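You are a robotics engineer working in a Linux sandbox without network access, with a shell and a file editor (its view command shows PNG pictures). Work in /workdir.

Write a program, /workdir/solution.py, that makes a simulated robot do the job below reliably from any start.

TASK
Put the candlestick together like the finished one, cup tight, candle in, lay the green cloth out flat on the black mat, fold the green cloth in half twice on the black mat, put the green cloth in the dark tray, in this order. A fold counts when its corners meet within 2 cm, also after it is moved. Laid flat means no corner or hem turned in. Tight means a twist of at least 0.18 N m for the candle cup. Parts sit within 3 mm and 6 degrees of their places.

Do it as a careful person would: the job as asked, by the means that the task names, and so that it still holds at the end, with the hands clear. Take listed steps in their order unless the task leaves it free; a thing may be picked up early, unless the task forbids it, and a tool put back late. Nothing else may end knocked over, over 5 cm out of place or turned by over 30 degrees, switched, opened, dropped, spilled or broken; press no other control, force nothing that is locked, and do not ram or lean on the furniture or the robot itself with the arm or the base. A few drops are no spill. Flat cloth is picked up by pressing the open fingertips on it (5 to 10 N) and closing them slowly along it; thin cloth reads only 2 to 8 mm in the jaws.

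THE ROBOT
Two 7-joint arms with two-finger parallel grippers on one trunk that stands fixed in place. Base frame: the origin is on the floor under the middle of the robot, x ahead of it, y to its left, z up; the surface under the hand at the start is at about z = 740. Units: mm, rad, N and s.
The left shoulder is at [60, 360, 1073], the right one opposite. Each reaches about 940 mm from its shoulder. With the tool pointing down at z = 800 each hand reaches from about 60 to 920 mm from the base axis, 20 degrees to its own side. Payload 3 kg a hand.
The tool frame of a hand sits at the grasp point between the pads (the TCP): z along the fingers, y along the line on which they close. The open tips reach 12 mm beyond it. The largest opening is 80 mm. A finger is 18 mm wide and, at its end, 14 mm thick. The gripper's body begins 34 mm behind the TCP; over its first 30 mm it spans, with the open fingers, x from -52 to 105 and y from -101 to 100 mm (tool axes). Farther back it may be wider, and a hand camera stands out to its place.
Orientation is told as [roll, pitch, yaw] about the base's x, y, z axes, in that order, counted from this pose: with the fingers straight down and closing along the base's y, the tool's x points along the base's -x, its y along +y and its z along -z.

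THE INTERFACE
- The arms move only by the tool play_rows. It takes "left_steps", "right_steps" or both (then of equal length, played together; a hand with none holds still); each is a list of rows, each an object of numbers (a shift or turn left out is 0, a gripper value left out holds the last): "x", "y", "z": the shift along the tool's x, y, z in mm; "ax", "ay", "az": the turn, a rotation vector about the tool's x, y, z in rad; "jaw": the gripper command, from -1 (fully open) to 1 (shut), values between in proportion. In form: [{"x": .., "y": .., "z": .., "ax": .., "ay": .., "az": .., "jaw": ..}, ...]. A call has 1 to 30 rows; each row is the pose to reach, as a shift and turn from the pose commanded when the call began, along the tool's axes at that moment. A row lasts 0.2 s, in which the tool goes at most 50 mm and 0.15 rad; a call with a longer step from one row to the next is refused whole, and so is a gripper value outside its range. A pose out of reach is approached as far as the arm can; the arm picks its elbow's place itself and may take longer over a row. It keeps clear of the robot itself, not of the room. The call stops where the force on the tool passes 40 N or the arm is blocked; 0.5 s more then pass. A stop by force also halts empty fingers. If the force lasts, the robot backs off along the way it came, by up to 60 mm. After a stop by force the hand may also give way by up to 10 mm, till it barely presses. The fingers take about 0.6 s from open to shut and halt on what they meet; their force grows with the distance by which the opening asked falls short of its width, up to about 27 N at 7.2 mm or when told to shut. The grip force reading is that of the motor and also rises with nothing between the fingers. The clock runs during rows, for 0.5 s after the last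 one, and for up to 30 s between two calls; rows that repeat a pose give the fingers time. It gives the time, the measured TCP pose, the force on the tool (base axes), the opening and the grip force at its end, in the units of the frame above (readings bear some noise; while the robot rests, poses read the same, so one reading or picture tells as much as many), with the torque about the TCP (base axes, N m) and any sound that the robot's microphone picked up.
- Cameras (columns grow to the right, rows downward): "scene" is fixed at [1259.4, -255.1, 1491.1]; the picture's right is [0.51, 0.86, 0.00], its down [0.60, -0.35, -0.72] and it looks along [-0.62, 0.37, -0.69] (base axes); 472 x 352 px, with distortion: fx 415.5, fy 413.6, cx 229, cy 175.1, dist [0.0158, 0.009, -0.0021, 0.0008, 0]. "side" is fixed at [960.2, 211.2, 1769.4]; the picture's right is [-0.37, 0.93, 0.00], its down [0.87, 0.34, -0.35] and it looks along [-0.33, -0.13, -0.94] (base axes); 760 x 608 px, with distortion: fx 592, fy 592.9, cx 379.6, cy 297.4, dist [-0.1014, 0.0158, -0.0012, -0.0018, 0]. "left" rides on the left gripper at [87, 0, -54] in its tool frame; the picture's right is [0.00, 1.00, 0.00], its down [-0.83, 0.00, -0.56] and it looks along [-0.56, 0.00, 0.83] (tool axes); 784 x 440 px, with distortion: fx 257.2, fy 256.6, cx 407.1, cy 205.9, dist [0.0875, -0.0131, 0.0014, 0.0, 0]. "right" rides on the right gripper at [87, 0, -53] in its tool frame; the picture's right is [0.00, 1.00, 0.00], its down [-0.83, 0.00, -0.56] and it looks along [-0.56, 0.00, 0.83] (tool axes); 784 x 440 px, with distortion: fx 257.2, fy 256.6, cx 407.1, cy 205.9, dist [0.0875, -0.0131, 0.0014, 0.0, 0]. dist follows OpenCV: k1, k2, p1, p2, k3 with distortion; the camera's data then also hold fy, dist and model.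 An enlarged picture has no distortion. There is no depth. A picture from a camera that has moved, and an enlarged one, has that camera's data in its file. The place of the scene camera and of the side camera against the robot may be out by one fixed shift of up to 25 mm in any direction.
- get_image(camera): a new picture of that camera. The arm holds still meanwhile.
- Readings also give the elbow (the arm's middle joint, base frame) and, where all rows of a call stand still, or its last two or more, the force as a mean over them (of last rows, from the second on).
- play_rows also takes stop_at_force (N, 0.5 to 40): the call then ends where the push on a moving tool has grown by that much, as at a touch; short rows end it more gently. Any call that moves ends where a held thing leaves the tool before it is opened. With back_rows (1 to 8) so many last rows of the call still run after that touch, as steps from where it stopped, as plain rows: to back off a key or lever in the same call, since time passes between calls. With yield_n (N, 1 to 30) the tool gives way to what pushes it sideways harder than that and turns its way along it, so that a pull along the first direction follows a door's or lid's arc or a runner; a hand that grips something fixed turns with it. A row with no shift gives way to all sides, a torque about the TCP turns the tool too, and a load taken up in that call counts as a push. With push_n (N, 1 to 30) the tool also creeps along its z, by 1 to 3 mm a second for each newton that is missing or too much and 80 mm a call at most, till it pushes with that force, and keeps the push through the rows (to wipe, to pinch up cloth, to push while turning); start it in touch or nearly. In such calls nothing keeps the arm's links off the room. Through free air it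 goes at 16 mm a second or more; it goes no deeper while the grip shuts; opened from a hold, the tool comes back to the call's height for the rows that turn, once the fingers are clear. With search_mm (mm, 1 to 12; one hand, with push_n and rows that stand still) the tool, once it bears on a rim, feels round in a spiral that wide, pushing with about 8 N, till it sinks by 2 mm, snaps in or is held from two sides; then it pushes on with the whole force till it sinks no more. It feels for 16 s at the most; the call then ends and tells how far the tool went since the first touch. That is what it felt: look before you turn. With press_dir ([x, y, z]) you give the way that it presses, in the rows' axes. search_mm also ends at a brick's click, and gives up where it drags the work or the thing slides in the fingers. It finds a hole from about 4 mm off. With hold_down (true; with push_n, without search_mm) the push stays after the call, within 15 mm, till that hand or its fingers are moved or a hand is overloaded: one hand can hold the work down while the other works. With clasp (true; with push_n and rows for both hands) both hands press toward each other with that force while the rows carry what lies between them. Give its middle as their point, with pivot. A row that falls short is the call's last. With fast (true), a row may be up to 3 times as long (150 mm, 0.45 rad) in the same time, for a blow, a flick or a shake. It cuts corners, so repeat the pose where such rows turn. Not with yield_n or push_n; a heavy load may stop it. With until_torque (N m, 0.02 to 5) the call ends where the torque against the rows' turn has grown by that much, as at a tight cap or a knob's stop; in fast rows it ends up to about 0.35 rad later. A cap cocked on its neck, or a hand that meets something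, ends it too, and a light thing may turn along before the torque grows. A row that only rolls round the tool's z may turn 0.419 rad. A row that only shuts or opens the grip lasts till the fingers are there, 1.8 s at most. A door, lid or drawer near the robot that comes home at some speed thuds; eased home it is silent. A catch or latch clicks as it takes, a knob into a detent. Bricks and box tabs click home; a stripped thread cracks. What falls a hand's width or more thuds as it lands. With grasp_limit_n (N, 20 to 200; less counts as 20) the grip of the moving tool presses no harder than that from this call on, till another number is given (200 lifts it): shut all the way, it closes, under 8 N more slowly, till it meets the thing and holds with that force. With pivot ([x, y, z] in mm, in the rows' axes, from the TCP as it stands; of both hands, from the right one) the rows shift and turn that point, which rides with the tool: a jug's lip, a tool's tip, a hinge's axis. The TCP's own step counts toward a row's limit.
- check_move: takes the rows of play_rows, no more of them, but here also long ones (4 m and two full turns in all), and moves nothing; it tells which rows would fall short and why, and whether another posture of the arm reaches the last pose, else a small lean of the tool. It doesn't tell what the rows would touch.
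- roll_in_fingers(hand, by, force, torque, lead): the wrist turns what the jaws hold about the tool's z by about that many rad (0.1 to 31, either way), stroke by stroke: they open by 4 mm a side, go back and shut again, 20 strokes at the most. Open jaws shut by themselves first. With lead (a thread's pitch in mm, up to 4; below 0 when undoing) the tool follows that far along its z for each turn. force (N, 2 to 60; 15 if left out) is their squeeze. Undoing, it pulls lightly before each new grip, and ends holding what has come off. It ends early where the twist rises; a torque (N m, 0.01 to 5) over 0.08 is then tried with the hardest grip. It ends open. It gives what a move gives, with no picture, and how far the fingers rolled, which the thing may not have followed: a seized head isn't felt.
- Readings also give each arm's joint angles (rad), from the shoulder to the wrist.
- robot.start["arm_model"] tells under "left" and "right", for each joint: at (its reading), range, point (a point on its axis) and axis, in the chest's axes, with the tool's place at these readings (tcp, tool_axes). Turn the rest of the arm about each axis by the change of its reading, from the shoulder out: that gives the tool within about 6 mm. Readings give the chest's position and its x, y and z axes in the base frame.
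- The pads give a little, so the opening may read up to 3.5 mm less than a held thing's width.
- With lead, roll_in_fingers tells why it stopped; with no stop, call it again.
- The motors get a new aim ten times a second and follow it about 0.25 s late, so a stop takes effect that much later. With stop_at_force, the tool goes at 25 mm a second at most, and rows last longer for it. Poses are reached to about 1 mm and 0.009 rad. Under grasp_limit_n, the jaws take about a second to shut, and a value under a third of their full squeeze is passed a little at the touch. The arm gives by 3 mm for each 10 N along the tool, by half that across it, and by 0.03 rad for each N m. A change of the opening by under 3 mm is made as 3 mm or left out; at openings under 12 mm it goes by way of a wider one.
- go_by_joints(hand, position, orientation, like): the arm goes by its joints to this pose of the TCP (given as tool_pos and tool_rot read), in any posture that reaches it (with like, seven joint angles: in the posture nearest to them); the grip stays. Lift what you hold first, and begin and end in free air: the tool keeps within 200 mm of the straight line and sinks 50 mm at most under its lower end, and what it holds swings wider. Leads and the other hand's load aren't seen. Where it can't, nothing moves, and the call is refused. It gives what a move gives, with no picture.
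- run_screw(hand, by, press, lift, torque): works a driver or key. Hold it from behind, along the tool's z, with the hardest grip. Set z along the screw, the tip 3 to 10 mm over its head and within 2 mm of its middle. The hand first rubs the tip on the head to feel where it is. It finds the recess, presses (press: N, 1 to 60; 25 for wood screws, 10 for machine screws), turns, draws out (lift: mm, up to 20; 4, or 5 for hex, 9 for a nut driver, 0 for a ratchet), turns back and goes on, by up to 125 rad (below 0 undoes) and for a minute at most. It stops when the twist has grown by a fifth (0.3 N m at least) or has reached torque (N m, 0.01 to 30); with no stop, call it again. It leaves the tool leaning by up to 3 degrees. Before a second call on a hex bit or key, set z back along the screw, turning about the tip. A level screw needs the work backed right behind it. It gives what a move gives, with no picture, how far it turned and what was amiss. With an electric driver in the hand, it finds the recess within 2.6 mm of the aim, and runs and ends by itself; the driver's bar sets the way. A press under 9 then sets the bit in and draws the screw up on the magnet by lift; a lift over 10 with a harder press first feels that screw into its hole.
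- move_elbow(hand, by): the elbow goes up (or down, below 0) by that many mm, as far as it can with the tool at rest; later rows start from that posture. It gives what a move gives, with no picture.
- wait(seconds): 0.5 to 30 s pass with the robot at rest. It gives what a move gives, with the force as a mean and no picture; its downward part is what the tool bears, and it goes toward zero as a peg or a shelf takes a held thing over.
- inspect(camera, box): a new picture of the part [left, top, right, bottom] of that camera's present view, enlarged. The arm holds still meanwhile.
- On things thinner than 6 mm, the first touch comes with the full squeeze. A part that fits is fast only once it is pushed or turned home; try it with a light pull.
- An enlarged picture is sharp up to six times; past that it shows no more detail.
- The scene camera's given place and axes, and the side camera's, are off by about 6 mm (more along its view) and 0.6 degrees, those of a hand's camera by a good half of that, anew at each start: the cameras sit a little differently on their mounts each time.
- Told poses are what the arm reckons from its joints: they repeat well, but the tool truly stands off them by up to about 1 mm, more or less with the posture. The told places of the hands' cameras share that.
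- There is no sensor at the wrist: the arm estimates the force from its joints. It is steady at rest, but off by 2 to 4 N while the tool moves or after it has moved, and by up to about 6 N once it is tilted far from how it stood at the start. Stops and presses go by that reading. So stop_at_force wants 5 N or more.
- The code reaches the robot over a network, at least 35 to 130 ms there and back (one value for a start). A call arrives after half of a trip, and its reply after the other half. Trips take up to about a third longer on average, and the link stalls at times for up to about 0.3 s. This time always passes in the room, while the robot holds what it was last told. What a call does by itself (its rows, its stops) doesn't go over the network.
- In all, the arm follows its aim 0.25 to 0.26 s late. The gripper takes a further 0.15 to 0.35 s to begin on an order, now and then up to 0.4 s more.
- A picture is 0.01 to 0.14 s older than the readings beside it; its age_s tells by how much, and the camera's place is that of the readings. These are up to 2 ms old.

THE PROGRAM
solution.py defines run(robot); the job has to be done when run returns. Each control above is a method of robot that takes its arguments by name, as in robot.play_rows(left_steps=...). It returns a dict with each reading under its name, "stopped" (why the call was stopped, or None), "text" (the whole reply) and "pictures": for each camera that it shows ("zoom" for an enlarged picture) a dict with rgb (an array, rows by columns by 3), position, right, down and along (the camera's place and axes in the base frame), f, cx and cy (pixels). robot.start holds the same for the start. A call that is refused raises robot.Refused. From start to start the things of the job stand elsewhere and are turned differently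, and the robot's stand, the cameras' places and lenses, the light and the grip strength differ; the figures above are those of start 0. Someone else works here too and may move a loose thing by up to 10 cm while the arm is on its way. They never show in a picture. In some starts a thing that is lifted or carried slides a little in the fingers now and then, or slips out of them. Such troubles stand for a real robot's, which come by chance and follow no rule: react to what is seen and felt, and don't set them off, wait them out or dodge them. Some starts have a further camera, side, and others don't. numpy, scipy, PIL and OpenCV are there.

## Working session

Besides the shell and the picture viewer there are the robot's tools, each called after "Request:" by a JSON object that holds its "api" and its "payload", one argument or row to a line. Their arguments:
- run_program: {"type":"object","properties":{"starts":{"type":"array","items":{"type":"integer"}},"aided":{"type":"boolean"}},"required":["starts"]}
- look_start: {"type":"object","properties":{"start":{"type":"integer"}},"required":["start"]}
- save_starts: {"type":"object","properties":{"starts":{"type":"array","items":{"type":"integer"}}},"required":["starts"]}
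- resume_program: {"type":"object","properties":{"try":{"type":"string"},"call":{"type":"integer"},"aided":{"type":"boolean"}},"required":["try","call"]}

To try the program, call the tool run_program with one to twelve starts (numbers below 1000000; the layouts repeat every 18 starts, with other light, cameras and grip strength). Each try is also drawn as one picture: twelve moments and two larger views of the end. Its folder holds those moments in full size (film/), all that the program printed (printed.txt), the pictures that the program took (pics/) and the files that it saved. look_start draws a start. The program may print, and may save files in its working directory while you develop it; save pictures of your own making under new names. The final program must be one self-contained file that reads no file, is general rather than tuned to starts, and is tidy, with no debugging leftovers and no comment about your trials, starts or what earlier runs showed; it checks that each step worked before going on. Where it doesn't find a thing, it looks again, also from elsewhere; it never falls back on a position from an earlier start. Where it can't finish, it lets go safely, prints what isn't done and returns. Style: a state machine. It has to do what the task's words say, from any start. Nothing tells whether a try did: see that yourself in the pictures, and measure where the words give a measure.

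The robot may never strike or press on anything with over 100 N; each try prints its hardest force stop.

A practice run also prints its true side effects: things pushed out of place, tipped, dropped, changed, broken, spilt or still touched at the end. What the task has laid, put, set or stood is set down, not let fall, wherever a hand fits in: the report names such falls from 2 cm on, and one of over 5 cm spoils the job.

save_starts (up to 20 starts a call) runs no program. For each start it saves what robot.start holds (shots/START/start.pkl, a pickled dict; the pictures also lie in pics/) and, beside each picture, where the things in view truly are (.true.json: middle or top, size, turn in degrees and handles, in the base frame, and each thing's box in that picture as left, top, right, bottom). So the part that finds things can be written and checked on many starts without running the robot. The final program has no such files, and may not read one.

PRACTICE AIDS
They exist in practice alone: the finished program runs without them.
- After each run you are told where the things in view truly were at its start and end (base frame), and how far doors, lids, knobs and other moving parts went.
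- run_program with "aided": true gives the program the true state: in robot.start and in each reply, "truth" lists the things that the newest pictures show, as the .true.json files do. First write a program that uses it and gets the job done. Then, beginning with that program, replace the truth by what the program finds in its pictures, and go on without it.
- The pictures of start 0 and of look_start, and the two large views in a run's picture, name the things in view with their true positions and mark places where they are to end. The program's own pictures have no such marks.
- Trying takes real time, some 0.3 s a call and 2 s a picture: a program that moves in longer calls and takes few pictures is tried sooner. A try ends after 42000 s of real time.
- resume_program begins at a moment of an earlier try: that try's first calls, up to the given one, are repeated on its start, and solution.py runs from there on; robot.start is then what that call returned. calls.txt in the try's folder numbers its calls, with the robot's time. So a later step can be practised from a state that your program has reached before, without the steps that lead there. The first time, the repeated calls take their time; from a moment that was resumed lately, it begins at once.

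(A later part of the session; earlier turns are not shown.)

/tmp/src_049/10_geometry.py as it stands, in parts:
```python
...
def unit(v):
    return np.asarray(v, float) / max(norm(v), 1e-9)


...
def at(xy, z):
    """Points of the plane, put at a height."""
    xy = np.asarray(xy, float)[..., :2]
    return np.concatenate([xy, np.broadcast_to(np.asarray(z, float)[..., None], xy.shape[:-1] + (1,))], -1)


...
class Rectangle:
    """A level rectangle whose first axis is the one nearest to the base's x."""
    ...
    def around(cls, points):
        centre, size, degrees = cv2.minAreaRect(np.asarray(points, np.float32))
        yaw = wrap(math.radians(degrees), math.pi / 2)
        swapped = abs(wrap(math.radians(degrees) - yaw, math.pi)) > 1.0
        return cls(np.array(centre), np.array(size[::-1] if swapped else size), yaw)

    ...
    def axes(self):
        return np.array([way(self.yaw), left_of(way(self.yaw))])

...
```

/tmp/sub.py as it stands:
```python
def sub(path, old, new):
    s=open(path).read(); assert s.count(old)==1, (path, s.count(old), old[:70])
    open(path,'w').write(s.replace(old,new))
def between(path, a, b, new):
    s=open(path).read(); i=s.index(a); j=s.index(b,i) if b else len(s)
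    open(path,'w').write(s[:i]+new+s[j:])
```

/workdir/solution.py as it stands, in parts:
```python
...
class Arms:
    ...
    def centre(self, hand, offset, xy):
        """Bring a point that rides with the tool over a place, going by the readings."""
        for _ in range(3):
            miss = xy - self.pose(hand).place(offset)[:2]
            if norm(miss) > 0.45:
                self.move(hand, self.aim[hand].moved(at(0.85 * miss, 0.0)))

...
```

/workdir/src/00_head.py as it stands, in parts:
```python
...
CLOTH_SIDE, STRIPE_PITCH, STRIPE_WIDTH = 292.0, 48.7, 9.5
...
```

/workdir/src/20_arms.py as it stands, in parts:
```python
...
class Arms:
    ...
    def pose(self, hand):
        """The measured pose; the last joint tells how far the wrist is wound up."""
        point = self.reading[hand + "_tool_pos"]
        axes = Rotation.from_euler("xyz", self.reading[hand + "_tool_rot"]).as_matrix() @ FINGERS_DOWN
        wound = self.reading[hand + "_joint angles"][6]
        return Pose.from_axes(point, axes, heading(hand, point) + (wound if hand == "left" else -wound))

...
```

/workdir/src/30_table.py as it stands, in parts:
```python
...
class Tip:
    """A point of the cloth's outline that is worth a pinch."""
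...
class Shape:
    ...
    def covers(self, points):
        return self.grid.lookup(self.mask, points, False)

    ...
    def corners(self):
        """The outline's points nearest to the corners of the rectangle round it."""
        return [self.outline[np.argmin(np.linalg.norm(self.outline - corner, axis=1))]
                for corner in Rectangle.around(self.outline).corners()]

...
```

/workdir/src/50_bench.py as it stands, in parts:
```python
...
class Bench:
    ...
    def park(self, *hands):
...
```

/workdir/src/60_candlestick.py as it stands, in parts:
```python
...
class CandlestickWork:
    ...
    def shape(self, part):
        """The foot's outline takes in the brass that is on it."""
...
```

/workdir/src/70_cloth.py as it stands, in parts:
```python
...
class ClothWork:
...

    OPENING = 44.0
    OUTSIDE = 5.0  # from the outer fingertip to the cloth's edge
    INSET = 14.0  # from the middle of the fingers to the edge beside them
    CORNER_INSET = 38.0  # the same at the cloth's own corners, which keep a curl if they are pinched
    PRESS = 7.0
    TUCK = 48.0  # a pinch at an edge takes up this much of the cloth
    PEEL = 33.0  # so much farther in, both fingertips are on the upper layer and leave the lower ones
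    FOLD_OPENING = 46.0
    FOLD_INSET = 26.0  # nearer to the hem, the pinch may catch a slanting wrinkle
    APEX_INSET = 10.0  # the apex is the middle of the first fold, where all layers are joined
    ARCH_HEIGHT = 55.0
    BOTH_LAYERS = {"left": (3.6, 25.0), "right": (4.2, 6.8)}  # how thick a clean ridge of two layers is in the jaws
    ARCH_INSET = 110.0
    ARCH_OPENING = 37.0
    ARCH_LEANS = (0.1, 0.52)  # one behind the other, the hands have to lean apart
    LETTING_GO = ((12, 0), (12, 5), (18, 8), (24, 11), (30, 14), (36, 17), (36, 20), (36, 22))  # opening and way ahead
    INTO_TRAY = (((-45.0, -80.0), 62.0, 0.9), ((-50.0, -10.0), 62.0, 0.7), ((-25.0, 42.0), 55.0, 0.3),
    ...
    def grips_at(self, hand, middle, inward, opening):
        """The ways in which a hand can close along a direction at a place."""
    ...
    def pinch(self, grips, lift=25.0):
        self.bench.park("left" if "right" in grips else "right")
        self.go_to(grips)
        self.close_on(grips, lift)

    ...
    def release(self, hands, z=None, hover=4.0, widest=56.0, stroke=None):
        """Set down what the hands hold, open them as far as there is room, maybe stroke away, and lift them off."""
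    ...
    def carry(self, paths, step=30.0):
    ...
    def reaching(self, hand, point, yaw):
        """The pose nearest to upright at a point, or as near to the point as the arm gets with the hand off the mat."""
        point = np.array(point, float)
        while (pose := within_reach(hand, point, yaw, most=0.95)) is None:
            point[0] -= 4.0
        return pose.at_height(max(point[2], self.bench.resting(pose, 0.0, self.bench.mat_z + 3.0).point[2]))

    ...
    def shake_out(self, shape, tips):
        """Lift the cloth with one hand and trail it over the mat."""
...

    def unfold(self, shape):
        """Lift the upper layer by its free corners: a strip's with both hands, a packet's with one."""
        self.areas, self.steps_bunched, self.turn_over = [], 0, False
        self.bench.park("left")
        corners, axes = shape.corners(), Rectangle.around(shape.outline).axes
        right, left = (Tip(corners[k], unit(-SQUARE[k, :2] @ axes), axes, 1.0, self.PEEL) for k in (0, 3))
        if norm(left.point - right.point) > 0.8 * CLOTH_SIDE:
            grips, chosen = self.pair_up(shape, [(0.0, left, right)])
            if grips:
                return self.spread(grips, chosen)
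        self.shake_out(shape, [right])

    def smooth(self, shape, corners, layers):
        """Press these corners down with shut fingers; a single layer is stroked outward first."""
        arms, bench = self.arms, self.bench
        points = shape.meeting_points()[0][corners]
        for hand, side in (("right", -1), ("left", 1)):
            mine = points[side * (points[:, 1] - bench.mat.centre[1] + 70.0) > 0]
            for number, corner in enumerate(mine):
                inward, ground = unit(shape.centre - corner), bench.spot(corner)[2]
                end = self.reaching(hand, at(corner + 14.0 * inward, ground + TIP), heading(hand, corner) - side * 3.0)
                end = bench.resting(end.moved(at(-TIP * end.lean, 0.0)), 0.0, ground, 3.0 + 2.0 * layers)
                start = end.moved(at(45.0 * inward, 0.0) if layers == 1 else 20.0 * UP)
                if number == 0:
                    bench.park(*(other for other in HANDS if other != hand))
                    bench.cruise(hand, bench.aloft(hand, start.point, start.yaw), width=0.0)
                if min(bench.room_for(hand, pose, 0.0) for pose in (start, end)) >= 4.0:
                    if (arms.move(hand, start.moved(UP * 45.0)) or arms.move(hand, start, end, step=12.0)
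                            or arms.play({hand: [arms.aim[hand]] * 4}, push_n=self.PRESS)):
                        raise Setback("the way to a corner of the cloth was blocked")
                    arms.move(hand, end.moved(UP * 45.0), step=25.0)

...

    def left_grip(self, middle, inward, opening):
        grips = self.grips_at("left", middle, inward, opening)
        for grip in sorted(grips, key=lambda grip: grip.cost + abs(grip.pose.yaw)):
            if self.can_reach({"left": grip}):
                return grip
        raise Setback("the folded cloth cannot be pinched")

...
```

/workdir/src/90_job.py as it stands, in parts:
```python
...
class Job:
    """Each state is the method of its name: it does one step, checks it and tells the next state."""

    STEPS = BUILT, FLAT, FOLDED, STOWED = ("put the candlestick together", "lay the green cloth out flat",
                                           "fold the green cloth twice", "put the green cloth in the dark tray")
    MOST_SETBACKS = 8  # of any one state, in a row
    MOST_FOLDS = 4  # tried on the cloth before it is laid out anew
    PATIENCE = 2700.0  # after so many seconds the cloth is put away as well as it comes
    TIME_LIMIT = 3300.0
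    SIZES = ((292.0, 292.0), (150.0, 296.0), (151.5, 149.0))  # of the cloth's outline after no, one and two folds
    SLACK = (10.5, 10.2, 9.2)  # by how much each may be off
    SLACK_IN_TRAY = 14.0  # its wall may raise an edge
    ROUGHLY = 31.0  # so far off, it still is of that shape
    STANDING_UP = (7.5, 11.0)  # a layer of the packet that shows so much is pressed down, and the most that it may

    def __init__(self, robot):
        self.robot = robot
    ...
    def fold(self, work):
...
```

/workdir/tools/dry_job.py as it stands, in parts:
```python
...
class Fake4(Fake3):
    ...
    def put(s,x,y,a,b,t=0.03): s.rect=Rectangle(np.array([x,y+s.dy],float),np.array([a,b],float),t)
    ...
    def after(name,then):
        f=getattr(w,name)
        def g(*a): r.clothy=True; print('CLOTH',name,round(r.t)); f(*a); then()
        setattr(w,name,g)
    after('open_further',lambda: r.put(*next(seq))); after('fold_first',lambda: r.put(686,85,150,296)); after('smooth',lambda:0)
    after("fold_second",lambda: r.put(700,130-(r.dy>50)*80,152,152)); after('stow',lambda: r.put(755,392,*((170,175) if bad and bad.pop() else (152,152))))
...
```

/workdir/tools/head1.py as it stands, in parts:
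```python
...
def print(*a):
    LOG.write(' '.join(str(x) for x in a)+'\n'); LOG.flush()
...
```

View /tmp/m.png

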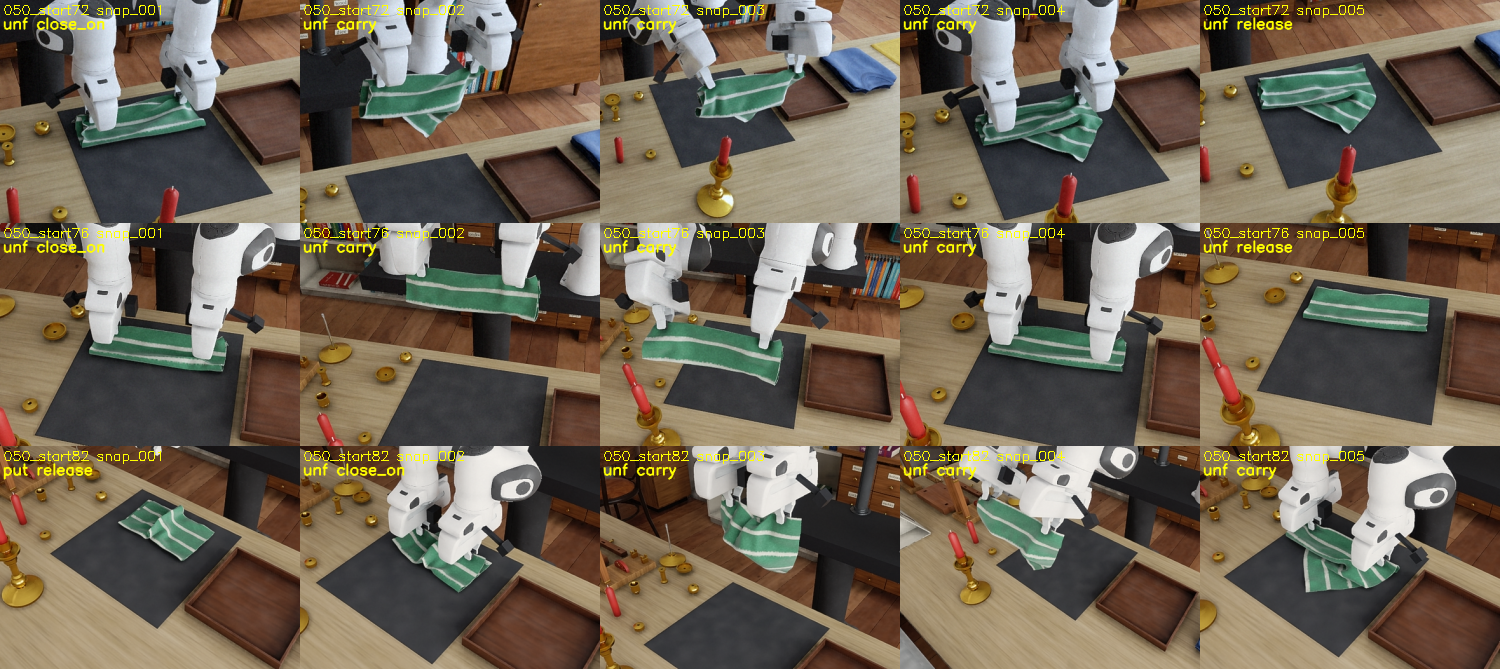

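```bash
cd /workdir; cat > /tmp/e4.py <<'EOF'
exec(open('/workdir/tools/sub.py').read())
C='/workdir/src/70_cloth.py'; J='/workdir/src/90_job.py'
between(C,'    def unfold(self, shape):','    def smooth(self','''    def unfold(self, shape):
        """A strip is opened like a book; anything else is shaken out by the free corner of its upper layer."""
        self.areas, self.steps_bunched, self.turn_over, self.let_go = [], 0, False, []
        frame = Rectangle.around(shape.outline)
        if frame.size[0] < 0.68 * CLOTH_SIDE < frame.size[1] and shape.area > 0.75 * frame.size.prod():
            self.turn_page(shape, frame)
        else:
            self.bench.park("left")
            self.shake_out(shape, [Tip(shape.corners()[0], unit(frame.axes.sum(0)), frame.axes, 1.0, self.PEEL)])

    def turn_page(self, shape, frame):
        """Pinch the upper layer on the open side, beside where a second fold would lie, and turn it over the fold."""
        (away, along), z = frame.axes, self.bench.mat_z
        middle = frame.centre + 45.0 * along
        near, far = (next(d for d in range(400) if not shape.covers(middle + side * d * away)) for side in (-1, 1))
        hinge, radius = middle + far * away, near + far - self.FOLD_INSET
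        grip = self.left_grip(hinge - radius * away, along, self.PAGE_OPENING)
        self.pinch({"left": grip})
        arc = [at(hinge - radius * math.cos(angle) * away, z + 20.0 + 0.85 * radius * math.sin(angle))
               for angle in (0.8, 1.6, 2.4, 3.05)]
        self.carry({"left": [self.reaching("left", point, grip.pose.yaw) for point in arc]}, 25.0)
        self.release(["left"], widest=self.PAGE_OPENING, hover=6.0, stroke=at(25.0 * away, 2.0))

''')
sub(C,'''    FOLD_OPENING = 46.0
''','''    PAGE_OPENING = 40.0
    FOLD_OPENING = 46.0
''')
sub(J,'PATIENCE = 2700.0','PATIENCE = 2750.0'); sub(J,'TIME_LIMIT = 3300.0','TIME_LIMIT = 3200.0')
EOF
python /tmp/e4.py; python tools/build.py; cp tools/dry_job.py /tmp/dry_page.py
python - <<'EOF'
s=open('/tmp/dry_page.py').read()
s=s.replace("after('fold_first',lambda: r.put(686,85,150,296))","bs=[1]; after('fold_first',lambda: r.put(680,85,150+(14 if bs and bs.pop() else 0),296)); tp=w.turn_page; w.turn_page=lambda *a:(setattr(r,'V',1),print('PAGE'),tp(*a),setattr(r,'V',0),r.put(750,90,190,200,.3))")
s=s.replace("bad=[1]","bad=[]")
open('/tmp/dry_page.py','w').write(s)
EOF
cd /tmp/w; HELD=4.8 timeout 400 python /tmp/dry_page.py 1 0 3 2>&1 | grep -v "reach! right" | tail -60
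```

```text
2746 lines
CLOTH open_further 38
CLOTH open_further 67
CLOTH fold_first 99
PAGE
   l [ 621.   90. 1054.] -0.27 [0.4 0. ] w 40 low 294 room 30
   l [ 622.  128. 1058.] 0.03 [-0. -0.] w 40 low 304 room 30
   l [622. 128. 766.] 0.03 [-0. -0.] w 40 low 12 room 30
   l [622. 128. 757.] 0.03 [-0. -0.] w 40 low 3 room 30
   l [622. 128. 757.] 0.03 [-0. -0.] w 5 low 3 room 30
   l [622. 128. 757.] 0.03 [-0. -0.] w 5 low 3 room 30
   l [622. 128. 782.] 0.03 [-0. -0.] w 5 low 28 room 30
   l [903. 136. 771.] 0.03 [ 0.5 -0.1] w 5 low 11 room 30
   l [903. 136. 766.] 0.03 [ 0.5 -0.1] w 5 low 6 room 30
   l [903. 136. 766.] 0.03 [ 0.5 -0.1] w 40 low 4 room 30
   l [916. 137. 846.] 0.03 [ 0.7 -0.2] w 40 low 62 room 30
   l [ 916.  137. 1058.] 0.03 [ 0.7 -0.2] w 40 low 274 room 30
CLOTH open_further 156
CLOTH open_further 187
CLOTH fold_first 218
CLOTH fold_second 249
CLOTH stow 301
0 4 sim 326 calls 167 cpu 35 site [  786. -1071.] [0, 0, 0, 0, 0, 0, 0] {}
CLOTH open_further 39
CLOTH open_further 69
CLOTH fold_first 100
PAGE
   l [ 621.  190. 1056.] -0.27 [0.4 0. ] w 40 low 296 room 30
   l [ 621.  228. 1060.] 0.03 [ 0. -0.] w 40 low 306 room 30
   l [621. 228. 768.] 0.03 [ 0. -0.] w 40 low 14 room 30
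   l [621. 228. 759.] 0.03 [ 0. -0.] w 40 low 5 room 30
   l [621. 228. 759.] 0.03 [ 0. -0.] w 5 low 5 room 30
   l [621. 228. 759.] 0.03 [ 0. -0.] w 5 low 5 room 30
   l [621. 228. 784.] 0.03 [ 0. -0.] w 5 low 30 room 30
   l [900. 237. 773.] 0.03 [ 0.3 -0.1] w 5 low 15 room 30
   l [900. 237. 765.] 0.03 [ 0.3 -0.1] w 5 low 7 room 30
   l [900. 237. 765.] 0.03 [ 0.3 -0.1] w 40 low 6 room 30
   l [925. 238. 827.] 0.03 [ 0.6 -0.1] w 40 low 64 room 30
   l [ 925.  238. 1060.] 0.03 [ 0.6 -0.1] w 40 low 297 room 30
CLOTH open_further 157
CLOTH open_further 188
CLOTH fold_first 219
CLOTH fold_second 249
CLOTH stow 301
3 4 sim 327 calls 168 cpu 26 site [ 750. -954.] [0, 0, 0, 0, 0, 0, 0] {}
```

```bash
cd /workdir; cat > /tmp/e5.py <<'EOF'
exec(open('/workdir/tools/sub.py').read())
C='/workdir/src/70_cloth.py'
sub(C,'''    def left_grip(self, middle, inward, opening):
        grips = self.grips_at("left", middle, inward, opening)
        for grip in sorted(grips, key=lambda grip: grip.cost + abs(grip.pose.yaw)):''','''    def left_grip(self, middle, inward, opening, yaw=0.0):
        """The left hand's grip at a place, as near to a yaw as may be."""
        grips = self.grips_at("left", middle, inward, opening)
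        for grip in sorted(grips, key=lambda grip: grip.cost + abs(grip.pose.yaw - yaw)):''')
sub(C,'along, self.PAGE_OPENING)\n','along, self.PAGE_OPENING, -math.pi)\n')
sub(C,'''        arc = [at(hinge - radius * math.cos(angle) * away, z + 20.0 + 0.85 * radius * math.sin(angle))
''','''        radius = min(radius, self.bench.mat.centre[0] + 122.0 - hinge[0])
        arc = [at(hinge - radius * math.cos(angle) * away, z + 20.0 + 0.85 * radius * math.sin(angle))
''')
EOF
python /tmp/e5.py; python tools/build.py; cd /tmp/w; HELD=4.8 timeout 400 python /tmp/dry_page.py 1 0 2>&1 | grep -v "reach! right" | tail -24; cd /workdir; python -m pyflakes solution.py 2>&1 | head; awk 'length>125' solution.py | wc -l; grep -n "open(\|truth\|log(" solution.py | head; sed -n '/def put_down/,/def draw_back/p' solution.py | head -5; rm -rf /tmp/src_051; cp -r src /tmp/src_051; cp solution.py /tmp/clean_051.py
```

```text
2748 lines
CLOTH open_further 38
CLOTH open_further 67
CLOTH fold_first 99
PAGE
   l [ 622.  128. 1058.] -3.11 [-0. -0.] w 40 low 304 room 30
   l [622. 128. 766.] -3.11 [-0. -0.] w 40 low 12 room 30
   l [622. 128. 757.] -3.11 [-0. -0.] w 40 low 3 room 30
   l [622. 128. 757.] -3.11 [-0. -0.] w 5 low 3 room 30
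   l [622. 128. 757.] -3.11 [-0. -0.] w 5 low 3 room 30
   l [622. 128. 782.] -3.11 [-0. -0.] w 5 low 28 room 30
   l [882. 136. 769.] -3.11 [ 0.4 -0.1] w 5 low 11 room 30
   l [882. 136. 764.] -3.11 [ 0.4 -0.1] w 5 low 6 room 30
   l [882. 136. 764.] -3.11 [ 0.4 -0.1] w 40 low 4 room 30
   l [907. 137. 822.] -3.11 [ 0.6 -0.2] w 40 low 59 room 30
   l [ 907.  137. 1058.] -3.11 [ 0.6 -0.2] w 40 low 295 room 30
CLOTH open_further 153
CLOTH open_further 184
CLOTH fold_first 215
CLOTH fold_second 247
CLOTH stow 299
0 4 sim 324 calls 166 cpu 38 site [  786. -1071.] [0, 0, 0, 0, 0, 0, 0] {}
python3.13: No module named pyflakes
4
    def put_down(self):
        """After a setback: whatever the hands still hold is brought over the mat and laid down there."""
        arms, bench = self.arms, self.bench
        holding = [hand for hand in HANDS if self.holds(hand)]
        if holding:
```

```bash
cd /workdir; sed -i 's/PATIENCE = 2750.0/PATIENCE = 2950.0/; s/TIME_LIMIT = 3200.0/TIME_LIMIT = 3400.0/' src/90_job.py; python tools/build.py; grep -n "PATIENCE =\|TIME_LIMIT =" solution.py; rm -rf /tmp/src_051; cp -r src /tmp/src_051; cp solution.py /tmp/clean_051.py; tail -4 solution.py
```

```text
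2748 lines
2515:    PATIENCE = 2950.0  # after so many seconds the cloth is put away as well as it comes
2516:    TIME_LIMIT = 3400.0


def run(robot):
    Job(robot).run()
```

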